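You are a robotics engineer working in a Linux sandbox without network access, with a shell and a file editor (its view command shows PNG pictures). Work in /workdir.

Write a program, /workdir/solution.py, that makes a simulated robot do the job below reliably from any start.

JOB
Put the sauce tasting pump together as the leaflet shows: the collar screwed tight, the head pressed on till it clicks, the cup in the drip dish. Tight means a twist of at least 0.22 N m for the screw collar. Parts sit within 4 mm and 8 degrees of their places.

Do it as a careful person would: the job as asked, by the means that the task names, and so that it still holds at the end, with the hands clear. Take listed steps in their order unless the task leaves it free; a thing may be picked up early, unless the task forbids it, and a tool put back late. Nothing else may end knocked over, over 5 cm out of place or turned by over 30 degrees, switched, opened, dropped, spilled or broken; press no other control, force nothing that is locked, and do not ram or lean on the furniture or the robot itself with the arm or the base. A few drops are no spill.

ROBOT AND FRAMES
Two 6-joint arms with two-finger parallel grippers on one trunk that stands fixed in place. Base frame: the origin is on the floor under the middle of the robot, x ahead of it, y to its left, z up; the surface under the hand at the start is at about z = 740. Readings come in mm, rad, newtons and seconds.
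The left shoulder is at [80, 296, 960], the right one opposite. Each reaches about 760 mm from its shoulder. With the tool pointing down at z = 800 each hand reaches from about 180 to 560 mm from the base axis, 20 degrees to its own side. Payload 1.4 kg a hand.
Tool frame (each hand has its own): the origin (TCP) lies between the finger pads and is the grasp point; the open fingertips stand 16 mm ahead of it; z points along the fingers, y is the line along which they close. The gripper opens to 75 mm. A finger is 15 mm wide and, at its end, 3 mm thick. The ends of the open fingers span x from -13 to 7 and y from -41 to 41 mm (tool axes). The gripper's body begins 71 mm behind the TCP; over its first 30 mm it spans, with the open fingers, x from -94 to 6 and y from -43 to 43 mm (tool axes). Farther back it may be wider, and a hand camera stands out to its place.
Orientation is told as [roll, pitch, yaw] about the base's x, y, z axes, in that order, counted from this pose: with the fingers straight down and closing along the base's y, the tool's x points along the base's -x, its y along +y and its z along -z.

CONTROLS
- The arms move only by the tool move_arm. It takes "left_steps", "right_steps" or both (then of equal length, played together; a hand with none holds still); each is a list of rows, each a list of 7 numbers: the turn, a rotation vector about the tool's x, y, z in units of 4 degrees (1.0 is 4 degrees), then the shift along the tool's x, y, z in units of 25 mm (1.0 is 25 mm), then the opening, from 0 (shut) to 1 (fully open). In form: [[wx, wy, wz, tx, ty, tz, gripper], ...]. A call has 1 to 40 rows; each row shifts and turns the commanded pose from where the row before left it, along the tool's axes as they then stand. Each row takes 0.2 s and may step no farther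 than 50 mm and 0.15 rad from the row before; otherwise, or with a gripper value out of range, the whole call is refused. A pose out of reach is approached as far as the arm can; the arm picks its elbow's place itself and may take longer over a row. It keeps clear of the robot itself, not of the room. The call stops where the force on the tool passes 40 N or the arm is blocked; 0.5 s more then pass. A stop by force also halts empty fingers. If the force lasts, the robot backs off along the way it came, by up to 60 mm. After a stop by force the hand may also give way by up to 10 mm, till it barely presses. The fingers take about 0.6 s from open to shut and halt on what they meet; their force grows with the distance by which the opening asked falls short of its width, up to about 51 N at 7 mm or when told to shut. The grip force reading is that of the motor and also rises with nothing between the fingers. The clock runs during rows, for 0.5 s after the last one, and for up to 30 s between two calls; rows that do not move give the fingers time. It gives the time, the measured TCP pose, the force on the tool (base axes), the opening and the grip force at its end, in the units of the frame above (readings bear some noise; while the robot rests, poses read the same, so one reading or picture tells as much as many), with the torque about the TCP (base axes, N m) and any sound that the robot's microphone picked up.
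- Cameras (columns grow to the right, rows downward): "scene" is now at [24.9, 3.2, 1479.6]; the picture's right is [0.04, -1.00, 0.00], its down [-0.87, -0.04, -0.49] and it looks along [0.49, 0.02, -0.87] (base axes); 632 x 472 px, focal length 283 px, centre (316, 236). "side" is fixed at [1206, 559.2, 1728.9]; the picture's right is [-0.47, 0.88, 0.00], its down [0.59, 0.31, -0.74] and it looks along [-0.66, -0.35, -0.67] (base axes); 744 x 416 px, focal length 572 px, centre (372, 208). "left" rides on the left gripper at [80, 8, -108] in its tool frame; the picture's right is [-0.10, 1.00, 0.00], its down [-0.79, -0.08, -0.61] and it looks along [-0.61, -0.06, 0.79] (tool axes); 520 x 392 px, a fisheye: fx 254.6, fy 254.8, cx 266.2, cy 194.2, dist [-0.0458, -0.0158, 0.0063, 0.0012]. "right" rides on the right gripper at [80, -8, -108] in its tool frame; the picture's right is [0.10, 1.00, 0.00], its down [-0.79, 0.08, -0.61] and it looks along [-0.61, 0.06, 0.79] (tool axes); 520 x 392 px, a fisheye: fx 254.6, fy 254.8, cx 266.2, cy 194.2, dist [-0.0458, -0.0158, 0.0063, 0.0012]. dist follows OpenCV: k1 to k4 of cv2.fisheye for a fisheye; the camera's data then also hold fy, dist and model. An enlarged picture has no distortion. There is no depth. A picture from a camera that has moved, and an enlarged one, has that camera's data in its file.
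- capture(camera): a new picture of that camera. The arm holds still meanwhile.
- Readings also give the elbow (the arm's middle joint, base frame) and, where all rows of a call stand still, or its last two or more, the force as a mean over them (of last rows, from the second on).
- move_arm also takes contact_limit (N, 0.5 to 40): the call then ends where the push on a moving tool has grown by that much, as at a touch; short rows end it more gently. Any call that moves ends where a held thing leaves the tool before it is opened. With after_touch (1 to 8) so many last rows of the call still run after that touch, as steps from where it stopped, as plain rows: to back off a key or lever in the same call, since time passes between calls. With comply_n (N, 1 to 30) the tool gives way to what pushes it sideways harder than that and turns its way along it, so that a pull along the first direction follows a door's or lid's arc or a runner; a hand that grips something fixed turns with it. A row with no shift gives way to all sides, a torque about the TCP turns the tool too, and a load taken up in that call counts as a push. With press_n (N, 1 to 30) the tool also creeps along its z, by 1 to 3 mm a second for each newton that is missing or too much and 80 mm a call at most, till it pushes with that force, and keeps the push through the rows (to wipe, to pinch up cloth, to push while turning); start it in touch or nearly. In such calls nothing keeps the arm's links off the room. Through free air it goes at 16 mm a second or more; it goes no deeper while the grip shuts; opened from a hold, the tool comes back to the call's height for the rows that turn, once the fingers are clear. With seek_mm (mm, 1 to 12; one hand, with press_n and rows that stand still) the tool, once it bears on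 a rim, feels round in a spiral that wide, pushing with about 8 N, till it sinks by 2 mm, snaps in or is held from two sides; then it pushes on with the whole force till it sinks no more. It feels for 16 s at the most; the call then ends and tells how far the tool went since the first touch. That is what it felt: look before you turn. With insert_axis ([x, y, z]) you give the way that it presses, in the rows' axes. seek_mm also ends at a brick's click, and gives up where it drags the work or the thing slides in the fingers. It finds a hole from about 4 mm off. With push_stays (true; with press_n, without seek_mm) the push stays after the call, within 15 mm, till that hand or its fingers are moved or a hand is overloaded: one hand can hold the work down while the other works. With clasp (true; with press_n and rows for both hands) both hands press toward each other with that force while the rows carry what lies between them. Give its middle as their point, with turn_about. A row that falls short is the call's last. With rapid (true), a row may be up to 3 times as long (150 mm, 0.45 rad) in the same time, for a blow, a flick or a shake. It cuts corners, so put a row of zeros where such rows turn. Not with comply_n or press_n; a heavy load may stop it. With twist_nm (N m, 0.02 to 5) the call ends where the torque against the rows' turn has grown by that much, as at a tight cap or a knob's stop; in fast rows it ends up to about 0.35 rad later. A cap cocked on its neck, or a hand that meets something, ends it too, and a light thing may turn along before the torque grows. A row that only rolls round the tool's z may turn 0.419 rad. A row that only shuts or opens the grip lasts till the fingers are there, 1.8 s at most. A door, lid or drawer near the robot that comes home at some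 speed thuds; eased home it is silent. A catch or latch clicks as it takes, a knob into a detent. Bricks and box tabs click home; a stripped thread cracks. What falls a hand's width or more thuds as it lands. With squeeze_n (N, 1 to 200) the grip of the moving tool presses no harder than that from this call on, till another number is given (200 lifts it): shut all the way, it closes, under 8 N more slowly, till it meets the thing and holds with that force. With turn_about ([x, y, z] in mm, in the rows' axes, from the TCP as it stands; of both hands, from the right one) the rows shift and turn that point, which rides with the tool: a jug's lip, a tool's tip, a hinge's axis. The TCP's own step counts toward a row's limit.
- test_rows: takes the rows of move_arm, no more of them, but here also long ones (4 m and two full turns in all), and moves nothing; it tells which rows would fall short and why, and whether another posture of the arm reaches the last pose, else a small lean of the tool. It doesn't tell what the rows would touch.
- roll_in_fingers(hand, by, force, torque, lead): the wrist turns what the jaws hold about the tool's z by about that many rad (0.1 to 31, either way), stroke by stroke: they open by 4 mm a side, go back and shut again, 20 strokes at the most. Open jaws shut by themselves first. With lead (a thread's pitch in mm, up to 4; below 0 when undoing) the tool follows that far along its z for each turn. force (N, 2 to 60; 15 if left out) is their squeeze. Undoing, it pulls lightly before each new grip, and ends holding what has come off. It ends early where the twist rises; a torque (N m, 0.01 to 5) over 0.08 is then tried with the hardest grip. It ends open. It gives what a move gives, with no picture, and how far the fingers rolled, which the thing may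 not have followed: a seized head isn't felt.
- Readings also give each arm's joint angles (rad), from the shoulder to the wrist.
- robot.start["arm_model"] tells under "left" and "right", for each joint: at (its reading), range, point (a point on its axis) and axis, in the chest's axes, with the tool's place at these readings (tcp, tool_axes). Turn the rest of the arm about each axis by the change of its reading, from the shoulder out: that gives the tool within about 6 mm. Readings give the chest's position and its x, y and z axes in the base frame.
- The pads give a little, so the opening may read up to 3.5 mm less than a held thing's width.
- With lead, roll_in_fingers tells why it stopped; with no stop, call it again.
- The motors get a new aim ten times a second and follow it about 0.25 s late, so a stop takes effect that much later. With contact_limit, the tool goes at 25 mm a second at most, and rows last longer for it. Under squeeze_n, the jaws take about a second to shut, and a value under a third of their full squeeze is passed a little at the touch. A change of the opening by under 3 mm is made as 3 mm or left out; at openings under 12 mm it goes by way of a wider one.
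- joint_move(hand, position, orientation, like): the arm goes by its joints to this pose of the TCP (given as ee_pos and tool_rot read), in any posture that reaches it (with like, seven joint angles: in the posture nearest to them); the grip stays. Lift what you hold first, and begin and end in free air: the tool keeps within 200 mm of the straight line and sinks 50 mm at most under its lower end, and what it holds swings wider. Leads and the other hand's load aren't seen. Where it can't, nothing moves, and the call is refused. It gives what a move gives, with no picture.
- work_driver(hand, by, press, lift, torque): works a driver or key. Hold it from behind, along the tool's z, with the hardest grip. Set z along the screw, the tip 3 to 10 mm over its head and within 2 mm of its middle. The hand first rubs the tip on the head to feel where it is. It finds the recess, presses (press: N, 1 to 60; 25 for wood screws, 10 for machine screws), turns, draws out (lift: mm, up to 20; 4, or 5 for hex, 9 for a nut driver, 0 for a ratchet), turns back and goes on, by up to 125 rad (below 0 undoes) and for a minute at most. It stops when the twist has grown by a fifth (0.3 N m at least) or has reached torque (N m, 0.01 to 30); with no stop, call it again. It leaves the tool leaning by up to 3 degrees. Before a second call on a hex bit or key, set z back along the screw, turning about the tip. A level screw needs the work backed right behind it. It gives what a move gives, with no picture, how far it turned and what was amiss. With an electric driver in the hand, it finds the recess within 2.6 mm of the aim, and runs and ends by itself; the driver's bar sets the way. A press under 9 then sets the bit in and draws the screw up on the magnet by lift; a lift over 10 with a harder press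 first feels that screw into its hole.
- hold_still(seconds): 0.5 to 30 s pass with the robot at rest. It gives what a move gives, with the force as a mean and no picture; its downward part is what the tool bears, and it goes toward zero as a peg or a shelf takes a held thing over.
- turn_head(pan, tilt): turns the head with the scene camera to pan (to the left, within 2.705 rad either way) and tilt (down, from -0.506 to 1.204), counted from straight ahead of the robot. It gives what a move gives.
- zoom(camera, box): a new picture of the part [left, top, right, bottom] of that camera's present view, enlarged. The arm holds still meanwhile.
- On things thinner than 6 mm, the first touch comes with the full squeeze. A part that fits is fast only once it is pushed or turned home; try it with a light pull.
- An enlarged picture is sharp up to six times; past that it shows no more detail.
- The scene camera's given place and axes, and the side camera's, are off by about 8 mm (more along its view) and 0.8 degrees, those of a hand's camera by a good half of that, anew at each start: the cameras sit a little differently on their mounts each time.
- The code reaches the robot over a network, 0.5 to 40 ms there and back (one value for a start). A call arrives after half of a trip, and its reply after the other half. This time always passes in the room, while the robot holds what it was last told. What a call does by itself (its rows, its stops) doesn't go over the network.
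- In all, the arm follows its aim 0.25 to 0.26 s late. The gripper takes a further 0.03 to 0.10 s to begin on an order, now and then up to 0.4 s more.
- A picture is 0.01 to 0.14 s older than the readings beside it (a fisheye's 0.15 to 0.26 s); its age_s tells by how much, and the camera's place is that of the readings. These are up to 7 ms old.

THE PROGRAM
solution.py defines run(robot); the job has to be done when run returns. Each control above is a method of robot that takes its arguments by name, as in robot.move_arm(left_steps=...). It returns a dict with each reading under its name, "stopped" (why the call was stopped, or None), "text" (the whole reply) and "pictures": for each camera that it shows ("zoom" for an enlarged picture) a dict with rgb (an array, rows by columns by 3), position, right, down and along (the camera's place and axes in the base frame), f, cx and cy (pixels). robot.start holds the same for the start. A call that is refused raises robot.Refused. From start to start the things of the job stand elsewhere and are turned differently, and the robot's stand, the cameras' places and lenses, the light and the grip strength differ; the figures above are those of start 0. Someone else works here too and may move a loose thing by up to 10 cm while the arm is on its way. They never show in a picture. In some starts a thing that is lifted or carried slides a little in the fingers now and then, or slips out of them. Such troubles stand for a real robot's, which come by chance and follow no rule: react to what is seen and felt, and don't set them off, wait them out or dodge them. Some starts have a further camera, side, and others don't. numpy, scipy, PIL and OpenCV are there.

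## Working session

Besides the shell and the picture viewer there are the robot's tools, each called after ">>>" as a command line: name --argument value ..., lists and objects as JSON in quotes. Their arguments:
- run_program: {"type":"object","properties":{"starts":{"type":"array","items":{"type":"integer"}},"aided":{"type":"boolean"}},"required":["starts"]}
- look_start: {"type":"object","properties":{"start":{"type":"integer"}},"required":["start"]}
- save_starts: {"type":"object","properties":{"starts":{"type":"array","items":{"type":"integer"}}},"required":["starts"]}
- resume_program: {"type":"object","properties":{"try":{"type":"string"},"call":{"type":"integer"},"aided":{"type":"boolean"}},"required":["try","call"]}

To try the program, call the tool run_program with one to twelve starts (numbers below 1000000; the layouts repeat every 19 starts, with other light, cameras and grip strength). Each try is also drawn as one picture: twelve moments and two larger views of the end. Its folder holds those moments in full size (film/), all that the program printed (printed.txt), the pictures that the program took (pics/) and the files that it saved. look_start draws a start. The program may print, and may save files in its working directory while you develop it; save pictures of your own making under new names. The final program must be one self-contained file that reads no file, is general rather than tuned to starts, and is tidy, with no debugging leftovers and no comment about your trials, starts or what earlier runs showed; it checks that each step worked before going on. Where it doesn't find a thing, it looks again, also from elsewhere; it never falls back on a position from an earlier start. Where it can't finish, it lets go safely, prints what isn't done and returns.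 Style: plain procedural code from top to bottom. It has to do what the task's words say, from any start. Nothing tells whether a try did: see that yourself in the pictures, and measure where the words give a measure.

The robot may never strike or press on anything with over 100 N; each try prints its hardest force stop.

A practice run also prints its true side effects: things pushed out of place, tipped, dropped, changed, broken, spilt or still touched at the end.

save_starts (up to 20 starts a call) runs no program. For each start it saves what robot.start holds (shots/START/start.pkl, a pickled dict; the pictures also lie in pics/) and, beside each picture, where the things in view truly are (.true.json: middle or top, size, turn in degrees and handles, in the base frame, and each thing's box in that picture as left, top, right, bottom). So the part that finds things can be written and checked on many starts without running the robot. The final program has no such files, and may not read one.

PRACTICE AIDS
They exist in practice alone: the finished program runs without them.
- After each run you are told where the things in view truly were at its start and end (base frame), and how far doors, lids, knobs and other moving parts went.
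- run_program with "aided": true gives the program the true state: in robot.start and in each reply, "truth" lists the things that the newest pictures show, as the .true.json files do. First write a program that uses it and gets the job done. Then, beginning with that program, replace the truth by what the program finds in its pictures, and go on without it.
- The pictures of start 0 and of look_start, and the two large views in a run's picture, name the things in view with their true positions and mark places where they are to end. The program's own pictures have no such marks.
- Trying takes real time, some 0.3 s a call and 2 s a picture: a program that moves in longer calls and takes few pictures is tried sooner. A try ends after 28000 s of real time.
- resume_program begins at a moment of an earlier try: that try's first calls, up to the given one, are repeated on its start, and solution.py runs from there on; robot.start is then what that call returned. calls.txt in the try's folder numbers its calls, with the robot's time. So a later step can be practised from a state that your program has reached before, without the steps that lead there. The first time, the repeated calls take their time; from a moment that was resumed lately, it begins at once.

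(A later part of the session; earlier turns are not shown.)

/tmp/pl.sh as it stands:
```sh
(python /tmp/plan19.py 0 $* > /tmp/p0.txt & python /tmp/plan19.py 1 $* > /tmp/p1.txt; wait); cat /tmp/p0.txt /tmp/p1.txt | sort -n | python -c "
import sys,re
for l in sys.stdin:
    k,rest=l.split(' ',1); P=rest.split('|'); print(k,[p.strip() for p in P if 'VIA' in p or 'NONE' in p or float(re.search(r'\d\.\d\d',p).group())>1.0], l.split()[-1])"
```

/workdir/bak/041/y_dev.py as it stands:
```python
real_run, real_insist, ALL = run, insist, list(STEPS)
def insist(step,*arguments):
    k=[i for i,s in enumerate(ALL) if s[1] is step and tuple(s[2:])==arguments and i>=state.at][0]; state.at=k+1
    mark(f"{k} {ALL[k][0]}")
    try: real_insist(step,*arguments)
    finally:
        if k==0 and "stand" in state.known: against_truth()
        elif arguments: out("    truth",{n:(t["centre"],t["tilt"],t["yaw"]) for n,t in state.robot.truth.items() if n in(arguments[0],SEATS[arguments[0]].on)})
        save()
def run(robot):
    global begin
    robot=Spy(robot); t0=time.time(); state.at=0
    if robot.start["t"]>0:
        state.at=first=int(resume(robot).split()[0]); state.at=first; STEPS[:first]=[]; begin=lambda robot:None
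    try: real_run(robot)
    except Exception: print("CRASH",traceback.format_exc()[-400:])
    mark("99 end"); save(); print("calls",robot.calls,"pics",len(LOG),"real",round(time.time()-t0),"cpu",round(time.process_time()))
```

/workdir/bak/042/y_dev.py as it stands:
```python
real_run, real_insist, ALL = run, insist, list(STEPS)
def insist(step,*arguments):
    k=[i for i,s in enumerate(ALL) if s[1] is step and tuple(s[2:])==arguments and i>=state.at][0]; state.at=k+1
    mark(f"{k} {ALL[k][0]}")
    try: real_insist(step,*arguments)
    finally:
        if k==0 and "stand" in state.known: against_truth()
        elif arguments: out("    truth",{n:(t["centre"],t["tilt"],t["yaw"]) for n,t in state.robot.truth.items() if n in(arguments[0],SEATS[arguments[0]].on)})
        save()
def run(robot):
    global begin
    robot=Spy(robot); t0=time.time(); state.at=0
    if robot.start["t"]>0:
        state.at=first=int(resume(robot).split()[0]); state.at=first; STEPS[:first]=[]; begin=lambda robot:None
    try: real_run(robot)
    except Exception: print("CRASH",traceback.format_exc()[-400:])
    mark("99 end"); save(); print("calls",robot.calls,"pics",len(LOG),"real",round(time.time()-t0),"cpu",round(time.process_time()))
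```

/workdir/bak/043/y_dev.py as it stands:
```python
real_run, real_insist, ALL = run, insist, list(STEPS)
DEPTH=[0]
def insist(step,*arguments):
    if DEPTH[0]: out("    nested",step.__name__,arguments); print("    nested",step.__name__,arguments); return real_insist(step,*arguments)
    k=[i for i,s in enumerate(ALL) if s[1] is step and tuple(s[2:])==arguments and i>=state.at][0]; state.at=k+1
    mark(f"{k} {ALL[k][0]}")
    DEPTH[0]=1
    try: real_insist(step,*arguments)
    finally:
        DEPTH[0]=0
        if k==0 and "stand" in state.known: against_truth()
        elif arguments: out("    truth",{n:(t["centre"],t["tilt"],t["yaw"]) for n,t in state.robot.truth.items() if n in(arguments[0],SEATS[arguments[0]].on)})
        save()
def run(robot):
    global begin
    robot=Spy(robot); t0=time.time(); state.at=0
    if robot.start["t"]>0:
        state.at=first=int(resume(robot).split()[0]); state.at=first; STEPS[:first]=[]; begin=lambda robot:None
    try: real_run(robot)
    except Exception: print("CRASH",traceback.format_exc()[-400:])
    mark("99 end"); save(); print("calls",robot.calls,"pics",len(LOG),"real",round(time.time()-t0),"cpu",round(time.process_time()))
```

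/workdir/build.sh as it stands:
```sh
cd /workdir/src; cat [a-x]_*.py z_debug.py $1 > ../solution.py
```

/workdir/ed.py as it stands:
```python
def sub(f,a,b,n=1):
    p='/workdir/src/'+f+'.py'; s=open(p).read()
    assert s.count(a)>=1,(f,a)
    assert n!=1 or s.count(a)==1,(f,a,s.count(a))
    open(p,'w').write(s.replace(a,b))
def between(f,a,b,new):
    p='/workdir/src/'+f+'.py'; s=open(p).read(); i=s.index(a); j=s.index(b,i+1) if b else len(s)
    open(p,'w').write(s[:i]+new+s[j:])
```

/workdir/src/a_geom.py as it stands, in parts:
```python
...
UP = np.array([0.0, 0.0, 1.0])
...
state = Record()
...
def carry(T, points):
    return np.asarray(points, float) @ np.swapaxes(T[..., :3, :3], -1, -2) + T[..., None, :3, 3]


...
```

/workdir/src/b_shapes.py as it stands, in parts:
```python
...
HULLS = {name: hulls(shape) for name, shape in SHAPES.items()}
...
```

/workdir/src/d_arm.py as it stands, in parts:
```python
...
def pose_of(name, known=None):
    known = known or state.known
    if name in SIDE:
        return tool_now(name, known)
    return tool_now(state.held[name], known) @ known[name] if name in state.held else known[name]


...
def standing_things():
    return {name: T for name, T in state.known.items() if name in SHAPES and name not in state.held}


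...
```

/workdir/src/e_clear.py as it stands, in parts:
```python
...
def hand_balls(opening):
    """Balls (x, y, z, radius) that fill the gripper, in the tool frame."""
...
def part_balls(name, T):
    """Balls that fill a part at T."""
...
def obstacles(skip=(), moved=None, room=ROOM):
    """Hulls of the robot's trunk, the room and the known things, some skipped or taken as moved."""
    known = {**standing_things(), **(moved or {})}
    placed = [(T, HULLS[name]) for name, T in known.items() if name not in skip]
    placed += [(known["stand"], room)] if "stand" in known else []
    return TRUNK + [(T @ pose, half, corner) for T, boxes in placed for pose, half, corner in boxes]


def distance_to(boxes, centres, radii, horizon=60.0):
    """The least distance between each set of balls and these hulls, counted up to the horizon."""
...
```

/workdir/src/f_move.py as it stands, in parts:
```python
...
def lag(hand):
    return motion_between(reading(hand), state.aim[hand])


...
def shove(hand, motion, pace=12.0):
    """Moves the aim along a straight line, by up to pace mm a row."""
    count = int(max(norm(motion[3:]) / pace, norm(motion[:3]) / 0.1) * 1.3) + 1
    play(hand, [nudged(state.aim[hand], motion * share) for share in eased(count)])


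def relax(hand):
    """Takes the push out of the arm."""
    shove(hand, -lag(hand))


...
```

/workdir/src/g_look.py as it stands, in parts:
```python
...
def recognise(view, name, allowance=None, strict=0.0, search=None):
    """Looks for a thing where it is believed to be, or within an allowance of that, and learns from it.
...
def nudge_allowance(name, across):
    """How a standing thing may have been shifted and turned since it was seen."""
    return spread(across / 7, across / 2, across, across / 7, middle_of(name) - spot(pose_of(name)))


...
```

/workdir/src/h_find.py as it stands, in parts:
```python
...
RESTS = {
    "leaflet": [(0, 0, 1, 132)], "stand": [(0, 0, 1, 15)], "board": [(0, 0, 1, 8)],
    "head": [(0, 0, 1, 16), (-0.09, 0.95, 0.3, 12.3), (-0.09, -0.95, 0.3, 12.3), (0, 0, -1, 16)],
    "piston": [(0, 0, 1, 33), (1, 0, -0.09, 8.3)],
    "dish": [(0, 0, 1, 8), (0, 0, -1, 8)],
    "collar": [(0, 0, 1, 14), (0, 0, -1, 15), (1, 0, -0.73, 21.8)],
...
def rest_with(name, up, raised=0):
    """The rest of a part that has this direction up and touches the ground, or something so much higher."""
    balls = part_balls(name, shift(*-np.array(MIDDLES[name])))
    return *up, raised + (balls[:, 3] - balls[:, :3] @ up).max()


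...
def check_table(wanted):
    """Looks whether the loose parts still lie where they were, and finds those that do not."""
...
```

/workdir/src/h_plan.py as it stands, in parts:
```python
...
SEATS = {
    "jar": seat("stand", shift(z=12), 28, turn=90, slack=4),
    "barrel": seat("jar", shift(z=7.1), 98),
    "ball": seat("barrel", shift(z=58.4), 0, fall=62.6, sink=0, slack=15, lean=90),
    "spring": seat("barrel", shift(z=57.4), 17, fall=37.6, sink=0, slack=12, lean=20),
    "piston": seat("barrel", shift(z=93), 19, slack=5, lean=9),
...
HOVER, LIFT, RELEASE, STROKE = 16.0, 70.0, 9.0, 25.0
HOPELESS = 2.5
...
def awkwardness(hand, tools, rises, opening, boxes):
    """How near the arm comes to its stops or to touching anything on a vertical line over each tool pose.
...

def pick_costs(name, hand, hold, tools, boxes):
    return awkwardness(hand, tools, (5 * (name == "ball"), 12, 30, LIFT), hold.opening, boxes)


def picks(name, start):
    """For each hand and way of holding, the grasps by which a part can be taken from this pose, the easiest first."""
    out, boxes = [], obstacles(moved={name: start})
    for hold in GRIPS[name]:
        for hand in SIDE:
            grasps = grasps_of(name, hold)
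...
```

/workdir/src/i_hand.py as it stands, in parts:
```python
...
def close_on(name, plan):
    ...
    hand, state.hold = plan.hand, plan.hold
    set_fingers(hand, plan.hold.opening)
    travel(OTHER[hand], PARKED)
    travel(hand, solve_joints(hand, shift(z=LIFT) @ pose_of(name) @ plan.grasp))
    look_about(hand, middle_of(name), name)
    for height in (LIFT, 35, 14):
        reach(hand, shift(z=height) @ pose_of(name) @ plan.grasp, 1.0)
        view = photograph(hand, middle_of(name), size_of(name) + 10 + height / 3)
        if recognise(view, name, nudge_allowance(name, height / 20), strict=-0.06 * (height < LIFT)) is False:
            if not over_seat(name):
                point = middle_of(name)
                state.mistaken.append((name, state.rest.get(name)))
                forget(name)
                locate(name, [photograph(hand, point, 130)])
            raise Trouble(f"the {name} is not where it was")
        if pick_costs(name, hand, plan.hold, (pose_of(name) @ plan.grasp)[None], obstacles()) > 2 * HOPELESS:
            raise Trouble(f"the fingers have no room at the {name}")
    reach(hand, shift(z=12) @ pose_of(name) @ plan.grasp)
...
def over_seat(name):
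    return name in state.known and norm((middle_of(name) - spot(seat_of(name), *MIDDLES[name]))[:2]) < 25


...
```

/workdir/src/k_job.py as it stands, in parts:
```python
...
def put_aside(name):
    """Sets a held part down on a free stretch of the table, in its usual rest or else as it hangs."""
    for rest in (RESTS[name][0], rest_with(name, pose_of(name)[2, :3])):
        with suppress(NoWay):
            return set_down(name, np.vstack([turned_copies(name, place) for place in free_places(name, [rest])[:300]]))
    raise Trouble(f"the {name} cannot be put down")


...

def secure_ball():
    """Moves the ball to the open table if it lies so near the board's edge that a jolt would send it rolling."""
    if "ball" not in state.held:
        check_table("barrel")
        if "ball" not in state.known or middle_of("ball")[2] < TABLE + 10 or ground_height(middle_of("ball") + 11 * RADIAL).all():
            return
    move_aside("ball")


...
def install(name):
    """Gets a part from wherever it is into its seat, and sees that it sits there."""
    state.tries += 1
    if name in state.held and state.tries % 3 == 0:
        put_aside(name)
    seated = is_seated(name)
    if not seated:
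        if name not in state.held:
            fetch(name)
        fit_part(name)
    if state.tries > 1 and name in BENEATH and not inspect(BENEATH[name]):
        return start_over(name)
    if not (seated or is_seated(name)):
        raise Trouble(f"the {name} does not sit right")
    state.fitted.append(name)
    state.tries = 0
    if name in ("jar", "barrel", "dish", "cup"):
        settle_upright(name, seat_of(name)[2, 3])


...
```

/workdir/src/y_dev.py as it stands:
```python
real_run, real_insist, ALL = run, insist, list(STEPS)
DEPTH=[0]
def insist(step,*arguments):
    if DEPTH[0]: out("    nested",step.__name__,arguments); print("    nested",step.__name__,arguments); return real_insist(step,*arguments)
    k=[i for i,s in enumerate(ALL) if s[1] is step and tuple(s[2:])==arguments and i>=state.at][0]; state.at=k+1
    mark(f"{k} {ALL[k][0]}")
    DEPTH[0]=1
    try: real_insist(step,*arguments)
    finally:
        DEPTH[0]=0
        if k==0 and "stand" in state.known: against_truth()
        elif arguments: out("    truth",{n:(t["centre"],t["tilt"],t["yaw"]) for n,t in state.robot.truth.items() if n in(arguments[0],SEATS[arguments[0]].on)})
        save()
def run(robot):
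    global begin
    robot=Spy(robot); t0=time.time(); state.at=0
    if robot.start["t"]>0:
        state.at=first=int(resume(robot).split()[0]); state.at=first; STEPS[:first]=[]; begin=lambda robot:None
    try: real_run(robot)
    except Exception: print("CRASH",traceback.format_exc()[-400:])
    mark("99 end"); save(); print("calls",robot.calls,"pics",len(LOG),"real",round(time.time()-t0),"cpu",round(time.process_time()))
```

```bash
cd /workdir; cat src/c_vision.py src/d_arm.py
```

```text
# ---------------------------------------------------------------- edges in pictures

BINS = 12


def make_view(picture, camera_pose):
    """A picture with its sharp edges (soft shadows are played down) and their strength by direction."""
    image = np.sqrt(picture["rgb"].astype(np.float32) + 4)
    (gx, gy), (wide_x, wide_y) = ([cv2.Sobel(cv2.GaussianBlur(image, (0, 0), blur), -1, k, 1 - k, scale=1 / 8)
                                   for k in (1, 0)] for blur in (0.8, 2.8))
    energy = (gx * gx + gy * gy).mean(2)
    sharp = 1.5 * np.clip(1 - np.sqrt((wide_x ** 2 + wide_y ** 2).mean(2) / (energy + 1e-6)), 0, 1)
    gain = sharp[..., None] / max(0.17, 3.5 * float(np.sqrt(np.percentile(energy, 35))))
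    gx, gy = gx * gain, gy * gain
    xx, xy, yy = (gx * gx).mean(2), (gx * gy).mean(2), (gy * gy).mean(2)
    layers = []
    for angle in np.arange(BINS) * np.pi / BINS:
        c, s = float(np.cos(angle)), float(np.sin(angle))
        across = np.maximum(xx * c * c + 2 * xy * c * s + yy * s * s, 0)
        layer = np.tanh(np.maximum(np.sqrt(across) - np.sqrt(np.maximum(xx + yy - across, 0)), 0))
        layers.append(cv2.GaussianBlur(cv2.dilate(layer, np.ones((3, 3))), (0, 0), 1.0))
    return Record(T=camera_pose, f=picture["f"], middle=np.array([picture["cx"], picture["cy"]]) - 0.5,
                  size=np.array(image.shape[1::-1]), rgb=picture["rgb"], gx=gx, gy=gy, layers=np.array(layers),
                  blockers={})


def project(view, points):
    local = (points - view.T[:3, 3]) @ view.T[:3, :3]
    return view.middle + view.f * local[..., :2] / np.maximum(local[..., 2:], 1)


def in_frame(view, pixels, border=3):
    return ((pixels > border) & (pixels < view.size - 1 - border)).all(-1)


def sample(image, pixels):
    pixels = pixels.astype(np.float32)
    return cv2.remap(image, pixels[..., 0], pixels[..., 1], cv2.INTER_LINEAR)


def shape_of(name):
    if name == "cup" and name in state.held:
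        return cup_shape(np.clip(state.width[state.held[name]] / (state.hold.width - 1), 0.8, 1), axes(0, state.known[name][1, :3], UP))
    if name == "ball" and name in state.known and middle_of(name)[2] > TABLE + 30:
        return [Record(kind="ball", radius=6.0, in_open=False)]
    return finger_shapes(state.width[name]) if name in SIDE else SHAPES[name]


def visible_edges(view, name, T, spacing=5):
    """The contour of a thing at T, in its own frame, without what other things hide or the frame cuts off."""
    eye = spot(inv(T) @ view.T)
    points, tangents = contour(shape_of(name), eye, spacing * norm(eye) / view.f)
    world = carry(T, points)
    seen = in_frame(view, project(view, world))
    rays = world[:, None] + unit(spot(view.T) - world)[:, None] * RAY_STEPS
    for other, (shape, pose) in view.blockers.items():
        if other != name:
            seen[seen] = ~inside(shape, (rays[seen] - pose[:3, 3]) @ pose[:3, :3]).any(1)
    return points[seen], tangents[seen], seen.mean()


def pixels_and_normals(view, T, points, tangents):
    pixels = project(view, carry(T, points))
    return pixels, unit(project(view, carry(T, points + 0.1 * tangents)) - pixels)[:, ::-1] * [-1, 1]


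def direction_bins(normals):
    return np.round(np.arctan2(normals[:, 1], normals[:, 0]) * BINS / np.pi).astype(int) % BINS


def pixel_gradient(view, T, points):
    """How the pixels of these points change with a motion of T: an array of 2 x 6 matrices."""
    local = (points - view.T[:3, 3]) @ view.T[:3, :3]
    rows = view.T[:3, :2].T - (local[:, :2] / local[:, 2:])[..., None] * view.T[:3, 2]
    rows = rows * (view.f / local[:, 2])[:, None, None]
    return np.concatenate([np.cross((points - spot(T))[:, None], rows), rows], -1)


def surprise(prior, cov, T):
    drift = motion_between(prior, T)
    return drift @ np.linalg.solve(cov, drift)


def add_window(total, image, pixel):
    """Adds the part of an image that lies about a pixel."""
    u, v = np.round(pixel).astype(int) - len(total) // 2
    window = image[max(v, 0):max(v + len(total), 0), max(u, 0):max(u + len(total), 0)]
    total[max(-v, 0):max(-v, 0) + window.shape[0], max(-u, 0):max(-u, 0) + window.shape[1]] += window


def slide_onto_edges(view, T, points, tangents, cov, against):
    """T moved across the view, as far as its covariance allows, to where its edges match best, and that match."""
    pixels, normals = pixels_and_normals(view, T, points, tangents)
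    middle = points.mean(0, keepdims=True)
    gradient = pixel_gradient(view, T, carry(T, middle))[0]
    pixel_cov = gradient @ cov @ gradient.T
    span = int(min(3 * np.sqrt(pixel_cov.diagonal().max()), 150)) + 2
    score = np.zeros((2 * span + 1, 2 * span + 1), np.float32)
    for pixel, k in zip(pixels, direction_bins(normals)):
        add_window(score, view.layers[k], pixel)
    add_window(score, -len(points) * against, project(view, spot(T)))
    (a, b), (_, c), offsets = *inv(pixel_cov + np.eye(2)), np.arange(-span, span + 1.0)
    score = score / len(points) - 0.005 * (a * offsets ** 2 + 2 * b * np.outer(offsets, offsets) + c * offsets[:, None] ** 2)
    goal = project(view, carry(T, middle))[0] + np.unravel_index(score.argmax(), score.shape)[::-1] - span
    for _ in range(3):
        T = nudged(T, cov @ gradient.T @ np.linalg.solve(pixel_cov, goal - project(view, carry(T, middle))[0]))
    return T, score.max()


def unseen(T):
    return Record(T=T, quality=0.0, share=0.0, length=0.0)


def settle_on_edges(view, name, T, prior, cov, widths=(4, 3, 2, 2, 1.3, 1, 1)):
    """Moves a thing from T till its edges lie on those of the picture.

    Returns the pose, the share of its edges that match (less if they all run one way), and what the picture
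    alone says about the pose: rows whose product with (motion from T, 1) is the misfit.
    """
    stiffness = np.eye(7)
    stiffness[1:, 1:] = inv(cov)
    for stage, width in enumerate(widths):
        if stage % 4 == 0:
            points, tangents, share = visible_edges(view, name, T)
        if len(points) < 12:
            return unseen(T)
        pixels, normals = pixels_and_normals(view, T, points, tangents)
        steps = np.arange(-np.ceil(2.5 * width) - 1, np.ceil(2.5 * width) + 1.1, 0.5)
        probes = pixels[:, None] + normals[:, None] * steps[:, None]
        gx, gy, (nx, ny) = sample(view.gx, probes), sample(view.gy, probes), normals.T[..., None, None]
        across, askew = (np.sqrt((g * g).mean(-1)) for g in (gx * nx + gy * ny, gx * ny - gy * nx))
        edge = np.maximum(across - askew, 0)
        peak = (edge[:, 1:-1] >= edge[:, :-2]) & (edge[:, 1:-1] > edge[:, 2:])
        best = np.argmax(peak * np.tanh(edge[:, 1:-1] / 2.4) * np.exp(-steps[1:-1] ** 2 / (2 * width ** 2)), 1)
        before, top, after = (edge[np.arange(len(edge)), best + k] for k in range(3))
        miss = -steps[best + 1] - 0.25 * np.clip((before - after) / np.minimum(before - 2 * top + after, -1e-6), -1, 1)
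        strength = np.tanh(top) ** 2 * peak[np.arange(len(edge)), best]
        world = carry(T, points)
        swelling = ((pixels - pixels.mean(0)) * normals).sum(1) * 0.15 / norm(world.std(0))
        J = np.column_stack([swelling, np.einsum("ni,nij->nj", normals, pixel_gradient(view, T, world))])
        drift, left = np.r_[0, motion_between(prior, T)], miss
        for _ in range(4):
            weight = 0.5 * strength / (1 + (left / (0.6 * width)) ** 2) ** 2
            step = -np.linalg.solve(J.T @ (J * weight[:, None]) + stiffness, J.T @ (weight * miss) + stiffness @ drift)
            left = miss + J @ step
        T = nudged(T, step[1:])
    rows = np.column_stack([J, miss + J[:, 1:] @ step[1:]]) * np.sqrt(weight)[:, None]
    rows = np.linalg.qr(np.vstack([rows, np.eye(8)[0]]), mode="r")[1:7, 1:]
    match, facing = strength * np.exp(-left ** 2 / 3), (normals @ RADIAL[:50:4, :2].T) ** 4
    weakest = ((match @ facing + 2 * match.mean()) / (facing.sum(0) + 2)).min()
    return Record(T=T, quality=min(match.mean(), 2.2 * weakest), share=share, rows=rows, middle=world.mean(0),
                  length=len(points) * norm(spot(T) - spot(view.T)) / view.f)


def colour_masks(view):
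    r, g, b = np.moveaxis(cv2.GaussianBlur(view.rgb, (0, 0), 1.5).astype(np.float32) + 10, -1, 0)
    masks = {"red": r > 1.5 * np.maximum(g, b), "blue": (b > 1.35 * r) & (b > 1.1 * g),
             "green": (g > 1.25 * r) & (g > 1.08 * b)}
    plain, dark = ~sum(masks.values()).astype(bool), r + g + b < 0.5 * np.percentile(r + g + b, 85)
    return {**masks, "dark": plain & dark, "pale": plain & ~dark}


def clutter(view, name, T):
    """For each pixel, how much speaks against a ball there: a spring's coils go on beyond it, and pegs are green."""
    if name != "ball" or not shape_of(name)[0].in_open:
        return np.zeros(view.size[::-1], np.float32)
    radius = 6 * view.f / ((spot(T) - spot(view.T)) @ view.T[:3, 2])
    distance = np.hypot(*np.mgrid[(slice(-int(1.7 * radius) - 1, int(1.7 * radius) + 2),) * 2]) / radius
    edges, green = (cv2.filter2D(image.astype(np.float32), -1, area / max(area.sum(), 1)) for image, area in
                    ((view.layers.max(0), np.abs(distance - 1.5) < 0.2), (colour_masks(view)["green"], distance < 0.7)))
    return 2 * np.maximum(edges - 0.6, 0) + 2 * np.maximum(green - 0.8, 0)


def sight(view, name, T, cov):
    """The best fit of a thing that is expected at T with this covariance."""
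    points, tangents, _ = visible_edges(view, name, T)
    if len(points) < 12:
        return unseen(T)
    points, tangents = points[::len(points) // 120 + 1], tangents[::len(points) // 120 + 1]
    gradients = pixel_gradient(view, T, carry(T, points))
    mean = gradients.mean(0)
    unslid = cov - cov @ mean.T @ np.linalg.solve(mean @ cov @ mean.T + 0.01 * np.eye(2), mean @ cov)
    blur = np.sqrt(np.einsum("nij,jk,nik->n", gradients, unslid, gradients).mean())
    motions = rng.multivariate_normal(np.zeros(6), unslid, int(np.clip(5 * blur - 8, 0, 60)), check_valid="ignore")
    against = clutter(view, name, T)
    starts = [slide_onto_edges(view, nudged(T, motion), points, tangents, cov, against) for motion in [np.zeros(6), *motions]]
    starts.sort(key=lambda start: -start[1])
    fits = [settle_on_edges(view, name, start, T, cov) for start, _ in starts[:2 + len(starts) // 15]]
    for fit in fits:
        fit.quality -= sample(against, project(view, spot(fit.T))[None, None]).item()
    return max(fits, key=lambda fit: fit.quality - 0.003 * surprise(T, cov, fit.T))


# ---------------------------------------------------------------- the arms

LOWEST = np.array([-2.58, -1.535, 0.33, -1.536, 0.035, -2.059])
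HIGHEST = np.array([3.0, 2.059, 3.054, 1.536, 3.107, 2.059])
PARKED = np.array([-0.5, -0.1, 1.55, 1.2, np.pi / 2, 0.0])
FLANGE = spin("y", 90 * DEG) @ shift(44, 0, 166.3)
DOWN = spin("y", np.pi)
CAMERA = {hand: axes([80, 7.8 * s, -108.2], [-0.098 * s, 0.995, 0], [-0.609, -0.06 * s, 0.791])
          for hand, s in SIDE.items()}
# An arm's errors, in order: each joint's offset, sag, sine term, cosine term and play, then the camera's mount.
PLAY, PLAY_SIZE, MOUNT = slice(23, 29), 0.002, slice(29, 35)
ERROR_MEANS = np.r_[np.zeros(6), 0.001, 0.001, 0.012, 0.014, 0.014, np.zeros(24)]
ERROR_SIZES = np.r_[0.015, [0.035] * 5, 0.002, 0.002, 0.005, 0.004, 0.002, [0.015] * 12, [PLAY_SIZE] * 6,
                    [0.006] * 3, 3, 3, 7]


def links(hand, q):
    """Frames at joints 2 to 6 and of the tool, for one set of joint angles or many."""
    s, q = SIDE[hand], np.moveaxis(q, -1, 0)
    upper = shift(60, 300 * s, 960) @ spin("z", -s * q[0]) @ shift(20) @ spin("y", q[1])
    fore = upper @ shift(z=264) @ spin("y", q[2] - np.pi / 2)
    wrist = fore @ shift(245, 0, 60) @ spin("y", q[3])
    swivel = wrist @ shift(74) @ spin("z", s * (q[4] - np.pi / 2))
    roll = swivel @ spin("x", -s * q[5])
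    return upper, fore, wrist, swivel, roll, roll @ FLANGE


def solve_joints(hand, T):
    """Joint angles for tool poses; an elbow angle of zero marks a pose that is too far."""
    s, roll = SIDE[hand], T @ inv(FLANGE)
    x, y, z = np.moveaxis(spot(roll) - [60, 300 * s, 960], -1, 0)
    heading = np.arctan2(y, x)
    M = spin("z", -heading) @ roll
    pitch = np.arctan2(-M[..., 2, 0], M[..., 0, 0])
    out, up, fore = np.hypot(x, y) - 20 - 74 * np.cos(pitch), z + 74 * np.sin(pitch), np.hypot(245, 60)
    bend = np.arccos(np.clip((out ** 2 + up ** 2 - 264 ** 2 - fore ** 2) / (2 * 264 * fore), -1, 1))
    shoulder = np.pi / 2 - np.arctan2(up, out) - np.arctan2(fore * np.sin(bend), 264 + fore * np.cos(bend))
    elbow = (bend + np.arctan2(60, 245)) * (bend > 0)
    return np.stack([-s * heading, shoulder, elbow, pitch - shoulder - elbow + np.pi / 2,
                     np.pi / 2 + s * np.arcsin(np.clip(M[..., 1, 0], -1, 1)),
                     -s * np.arctan2(-M[..., 1, 2], M[..., 1, 1])], -1)


def joint_error(hand, q, known=None):
    """True less read joint angles."""
    errors, s = (known or state.known)[hand], SIDE[hand]
    upper, fore, wrist, swivel, roll, tool = links(hand, q)
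    masses = [(1.2, spot(upper, z=132)), (1.0, spot(fore, 122, 0, 30)), (0.4, spot(swivel)),
              (0.35, spot(swivel, 30)), (0.6, spot(tool, -35, 0, -85))]
    loads = [0 * q[..., 0]]
    for k, (T, axis, sign) in enumerate([(upper, 1, 1), (fore, 1, 1), (wrist, 1, 1), (swivel, 2, s), (roll, 0, -s)]):
        arm = sum(mass * (place - T[..., :3, 3]) for mass, place in masses[k:])
        loads.append(0.00981 * sign * (arm[..., 0] * T[..., 1, axis] - arm[..., 1] * T[..., 0, axis]))
    sag = np.stack(loads, -1) * np.r_[0, errors[6:11]]
    return errors[:6] + sag + np.sin(q) * errors[11:17] + np.cos(q) * errors[17:23] + errors[PLAY]


def reading(hand):
    """The tool's pose as the arm itself reckons it."""
    roll, pitch, yaw = state.reply[hand + "_tool_rot"]
    return shift(*state.reply[hand + "_ee_pos"]) @ spin("z", yaw) @ spin("y", pitch) @ spin("x", roll) @ DOWN


def joints_now(hand, known=None):
    return state.joints[hand] + joint_error(hand, state.joints[hand], known)


def as_read(hand, q):
    return q - joint_error(hand, q - joint_error(hand, q - joint_error(hand, q)))


def tool_now(hand, known=None):
    return links(hand, joints_now(hand, known))[-1]


def camera_mount(hand, known=None):
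    return CAMERA[hand] @ nudged(EYE, (known or state.known)[hand][MOUNT])


def joint_slack(hand, q):
    """How far, in rad, these true joint angles are from the nearest stop and from the wrist's dead centre."""
    read = q - joint_error(hand, q)
    slack = np.minimum(np.minimum(read - LOWEST, HIGHEST - read).min(-1), q[..., 2] - LOWEST[2])
    return np.minimum(slack, 1.3 - np.abs(q[..., 4] - np.pi / 2))


# ---------------------------------------------------------------- what is believed
# state.known holds each arm's errors, the scene camera's pose and the pose of each thing that has been found
# (in the tool frame while it is held). state.doubt is their joint covariance. Each sighting corrects them all.

SLOTS = {"left": np.arange(35), "right": np.arange(35, 70),
         **{name: 70 + 6 * k + np.arange(6) for k, name in enumerate(["scene", *SHAPES])}}


def pose_of(name, known=None):
    known = known or state.known
    if name in SIDE:
        return tool_now(name, known)
    return tool_now(state.held[name], known) @ known[name] if name in state.held else known[name]


def camera_now(camera, known=None):
    return pose_of(camera, known) @ (camera_mount(camera, known) if camera in SIDE else EYE)


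def standing_things():
    return {name: T for name, T in state.known.items() if name in SHAPES and name not in state.held}


def assume(key, value, cov):
    """Replaces a belief by a new one that is independent of all the others."""
    state.known[key] = value
    state.doubt[SLOTS[key]] = state.doubt[:, SLOTS[key]] = 0
    loosen(key, cov)


def loosen(key, cov):
    state.doubt[np.ix_(SLOTS[key], SLOTS[key])] += cov


def forget(name):
    if name in state.known:
        state.last_seen[name] = [np.r_[middle_of(name)[:2], TABLE + 20]]
    state.known.pop(name, None)
    state.held.pop(name, None)


def shake_play(hand, travelled):
    """What was learnt about the play of a joint fades as that joint moves."""
    kept, slots = np.exp(-np.abs(travelled) / 0.03), SLOTS[hand][PLAY]
    state.known[hand][PLAY] *= kept
    state.doubt[slots] *= kept[:, None]
    state.doubt[:, slots] *= kept
    state.doubt[slots, slots] += (1 - kept ** 2) * PLAY_SIZE ** 2


def changed(value, step):
    return nudged(value, step) if value.ndim == 2 else value + step


def apparent(view, name, known=None):
    return view.T @ inv(camera_now(view.camera, known)) @ pose_of(name, known)


def expectation(view, name):
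    """Where a thing should appear in a view, and how that changes with each belief."""
    T, H = apparent(view, name), np.zeros((6, len(state.doubt)))
    for key in {view.camera, name, state.held.get(name, name)}:
        for column, step in zip(SLOTS[key], 1e-4 * np.eye(len(SLOTS[key]))):
            known = {**state.known, key: changed(state.known[key], step)}
            H[:, column] = motion_between(T, apparent(view, name, known)) / 1e-4
    return T, H


def correct(A, misfit, noise):
    """A step of the Kalman filter, for a misfit that changes with the beliefs by A."""
    total = A @ state.doubt @ A.T + noise
    gain = np.linalg.solve(total, A @ state.doubt).T
    state.known = {key: changed(value, -gain[SLOTS[key]] @ misfit) for key, value in state.known.items()}
    state.doubt -= gain @ total @ gain.T
    state.doubt = (state.doubt + state.doubt.T) / 2


def learn(view, fit, T, H):
    """Corrects all beliefs by a fit of the thing that was expected at T."""
    rows = fit.rows[:, :6]
    flaws = spread(0.3, 0.3, 0.12, 0.12, fit.middle - spot(fit.T)) + along(0.005 * (fit.middle - spot(view.T)))
    correct(rows @ H, fit.rows @ np.r_[motion_between(fit.T, T), 1], rows @ flaws @ rows.T + np.eye(6))


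def settle_upright(name, height):
    """Corrects all beliefs by the fact that a thing stands upright at this height."""
    T = pose_of(name)
    A = np.eye(len(state.doubt))[SLOTS[name][[0, 1, 5]]]
    correct(A, [-T[1, 2], T[0, 2], T[2, 3] - height], np.diag([0.1 * DEG, 0.1 * DEG, 0.15]) ** 2)
```

```bash
cd /workdir; python - <<'E'
from ed import *
sub('f_move','''    """Takes the push out of the arm."""
    shove(hand, -lag(hand))''','''    """Takes the push out of the arm, though not the little that keeps it from sagging."""
    shove(hand, np.r_[0, 0, 0, np.clip(lag(hand)[5], 0, 7) * UP] - lag(hand))''')
sub('h_plan','fall=62.6','fall=66')
sub('h_plan','''def pick_costs(name, hand, hold, tools, boxes):
    return awkwardness(hand, tools, (5 * (name == "ball"), 12, 30, LIFT), hold.opening, boxes)
''','''def pick_costs(name, hand, hold, tools, boxes):
    """The awkwardness of taking a part; it is hopeless where the closing fingers would catch another thing too."""
    costs = awkwardness(hand, tools, (5 * (name == "ball"), 12, 30, LIFT), hold.opening, boxes)
    tips = np.vstack([hand_balls(width)[:18] for width in np.arange(hold.width + 2, hold.opening, 4)])
    good = np.flatnonzero(costs < 2 * HOPELESS)
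    others = obstacles([name, *state.fitted, "stand", "board"][:1 + len(state.fitted) * (name in state.fitted)])
    costs[good[distance_to(others, carry(tools[good], tips[:, :3]), tips[:, 3], 2.0) < -0.5]] = np.inf
    return costs
''')
E
grep -n "def ground\|def hull_distance" -A12 src/a_geom.py | head -40
```

```text
154:def hull_distance(T, half, corner, points):
155-    local = np.abs((points - T[:3, 3]) @ T[:3, :3])
156-    dx, dy, dz = local[..., 0] - half[0] + corner, local[..., 1] - half[1] + corner, local[..., 2] - half[2]
157-    flat = np.hypot(np.maximum(dx, 0), np.maximum(dy, 0)) + np.minimum(np.maximum(dx, dy), 0) - corner
158-    return np.hypot(np.maximum(flat, 0), np.maximum(dz, 0)) + np.minimum(np.maximum(flat, dz), 0)
159-
160-
161-def within(loft, points):
162-    a, b, r, x, y = (np.interp(points[:, 2], loft[:, 0], loft[:, k]) for k in range(1, 6))
163-    dx, dy = np.maximum(np.abs(points[:, 0] - x) - a + r, 0), np.maximum(np.abs(points[:, 1] - y) - b + r, 0)
164-    return (points[:, 2] >= loft[0, 0]) & (points[:, 2] <= loft[-1, 0]) & (dx * dx + dy * dy <= r * r)
165-
166-
```

```bash
cd /workdir; python - <<'E'
from ed import *
sub('h_plan','''    others = obstacles([name, *state.fitted, "stand", "board"][:1 + len(state.fitted) * (name in state.fitted)])
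    costs[good[distance_to(others, carry(tools[good], tips[:, :3]), tips[:, 3], 2.0) < -0.5]] = np.inf
''','''    costs[good[distance_to(obstacles([name]), carry(tools[good], tips[:, :3]), tips[:, 3], 2.0) < -0.5]] = np.inf
''')
sub('k_job','''    """Sets a held part down on a free stretch of the table, in its usual rest or else as it hangs."""
    for rest in (RESTS[name][0], rest_with(name, pose_of(name)[2, :3])):
''','''    """Sets a held part down on a free stretch of the table, in one of its usual rests or else as it hangs."""
    for rest in [rest for rest in RESTS[name] if rest[2] != -1] + [rest_with(name, pose_of(name)[2, :3])]:
''')
sub('k_job','''def secure_ball():''','''def make_room(name):
    """Moves the loose parts away that lie right against this one."""
    for other in SEATS:
        if other != name and other not in state.fitted and {name, other} <= set(standing_things()):
            balls = part_balls(name, pose_of(name))
            theirs = [(pose_of(other) @ T, half, corner) for T, half, corner in HULLS[other]]
            if distance_to(theirs, balls[:, :3], balls[:, 3]) < 12:
                insist(move_aside, other)


def secure_ball():''')
E
sed -n 1,60p src/a_geom.py; cat /tmp/plan19.py
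```

```text
"""Puts the sauce tasting pump together in the leaflet's order.

Things are found by laying the outlines of their known shapes on the edges in the pictures.
Poses are 4 x 4 matrices in the base frame, in mm. A part's own z axis points up when it is fitted.
"""
from contextlib import suppress
from types import SimpleNamespace as Record

import cv2
import numpy as np
from scipy.sparse.csgraph import shortest_path
from scipy.spatial.distance import cdist
from scipy.spatial.transform import Rotation

TABLE = 740.0
DEG = np.pi / 180
EYE = np.eye(4)
UP = np.array([0.0, 0.0, 1.0])
SIDE = {"left": 1, "right": -1}
OTHER = {"left": "right", "right": "left"}
state = Record()
rng = np.random.default_rng(0)
inv = np.linalg.inv
norm = np.linalg.norm


class Trouble(Exception):
    """A step did not work out."""


class NoWay(Trouble):
    """An arm has no clear way to where it should go."""


class GivenUp(Exception):
    """A step did not work out however often it was tried."""


# ---------------------------------------------------------------- poses

def shift(x=0.0, y=0.0, z=0.0):
    xyz = np.stack(np.broadcast_arrays(x, y, z), -1)
    T = np.tile(EYE, xyz.shape[:-1] + (1, 1))
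    T[..., :3, 3] = xyz
    return T


def spin(axis, angle):
    i, j = ("xyz".index(axis) + 1) % 3, ("xyz".index(axis) + 2) % 3
    T = np.tile(EYE, np.shape(angle) + (1, 1))
    T[..., i, i] = T[..., j, j] = np.cos(angle)
    T[..., j, i] = np.sin(angle)
    T[..., i, j] = -np.sin(angle)
    return T


def unit(v):
    return v / (norm(v, axis=-1, keepdims=True) + 1e-12)


exec(open('/workdir/off.py').read())
for k in range(int(sys.argv[1]),19,2):
    layout(k); o=[]; t0=time.time()
    for n in SEATS:
        if n not in state.known: continue
        if len(sys.argv)<3 or n in sys.argv:
            try:
                b,d=plan_carry(n); st=state.known[n]
                tilt=lambda T:int(np.degrees(np.arccos(-T[2,2]))*np.sign(-T[2,0]))
                o.append(f"{n[:4]} {'' if d else 'VIA '}{b.hand[0]}{b.hold.width:.0f} {b.cost:.2f} {tilt(st@b.grasp)}/{tilt(b.goal@b.grasp)}")
            except Trouble: o.append(n+' NONE')
        state.known[n]=seat_of(n)
    print(k,'|'.join(o),round(time.time()-t0))
```

```bash
cd /workdir; python - <<'E'
from ed import *
sub('k_job','''    """Moves the loose parts away that lie right against this one."""
    for other in SEATS:
        if other != name and other not in state.fitted and {name, other} <= set(standing_things()):
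            balls = part_balls(name, pose_of(name))
            theirs = [(pose_of(other) @ T, half, corner) for T, half, corner in HULLS[other]]
            if distance_to(theirs, balls[:, :3], balls[:, 3]) < 12:
                insist(move_aside, other)
''','''    """Moves the loose parts away that lie right against this one."""
    check_table(name)
    balls = part_balls(name, pose_of(name))
    for other in [other for other in SEATS if other in state.known and other not in (name, *state.fitted)]:
        theirs = [(pose_of(other) @ T, half, corner) for T, half, corner in HULLS[other]]
        if distance_to(theirs, balls[:, :3], balls[:, 3]) < 12:
            insist(move_aside, other)
''')
sub('k_job','''    if name in state.held and state.tries % 3 == 0:
        put_aside(name)
''','''    if state.tries % 3 == 0 and name in state.held:
        put_aside(name)
    elif state.tries % 3 == 0 and not over_seat(name):
        make_room(name)
''')
sub('i_hand','''        if recognise(view, name, nudge_allowance(name, height / 20), strict=-0.06 * (height < LIFT)) is False:
''','''        lenience = 0.06 * (height < LIFT) + 0.02 * np.clip(state.tries - 2, 0, 5)
        if recognise(view, name, nudge_allowance(name, height / 20), strict=-lenience) is False:
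''')
E
sh build.sh y_dev.py; sh /tmp/pl.sh
```

```text
0 [] 29
1 ['head VIA l38 0.37 25/25'] 34
2 [] 23
3 [] 19
4 ['barr VIA l27 0.78 34/33'] 28
5 ['barr l27 1.20 12/86', 'dish r2 1.02 -8/-8'] 19
6 ['barr VIA r26 0.26 2/-7'] 26
7 ['barr VIA l26 0.42 17/17'] 25
8 ['barr VIA r26 0.15 -2/-7'] 28
9 [] 23
10 [] 24
11 ['barr VIA l26 1.37 48/50', 'head l38 1.26 34/34'] 32
12 ['barr r27 1.27 54/-21'] 22
13 ['barr r27 1.16 37/-44'] 23
14 [] 23
15 [] 24
16 [] 15
17 ['barr VIA l26 0.26 -6/-7'] 23
18 ['dish VIA r52 0.13 21/21'] 43
```

```bash
cd /workdir; mkdir -p bak/044 && cp src/*.py bak/044/; sh build.sh y_dev.py; python -m pyflakes solution.py | head
```

```text
python3.13: No module named pyflakes
```

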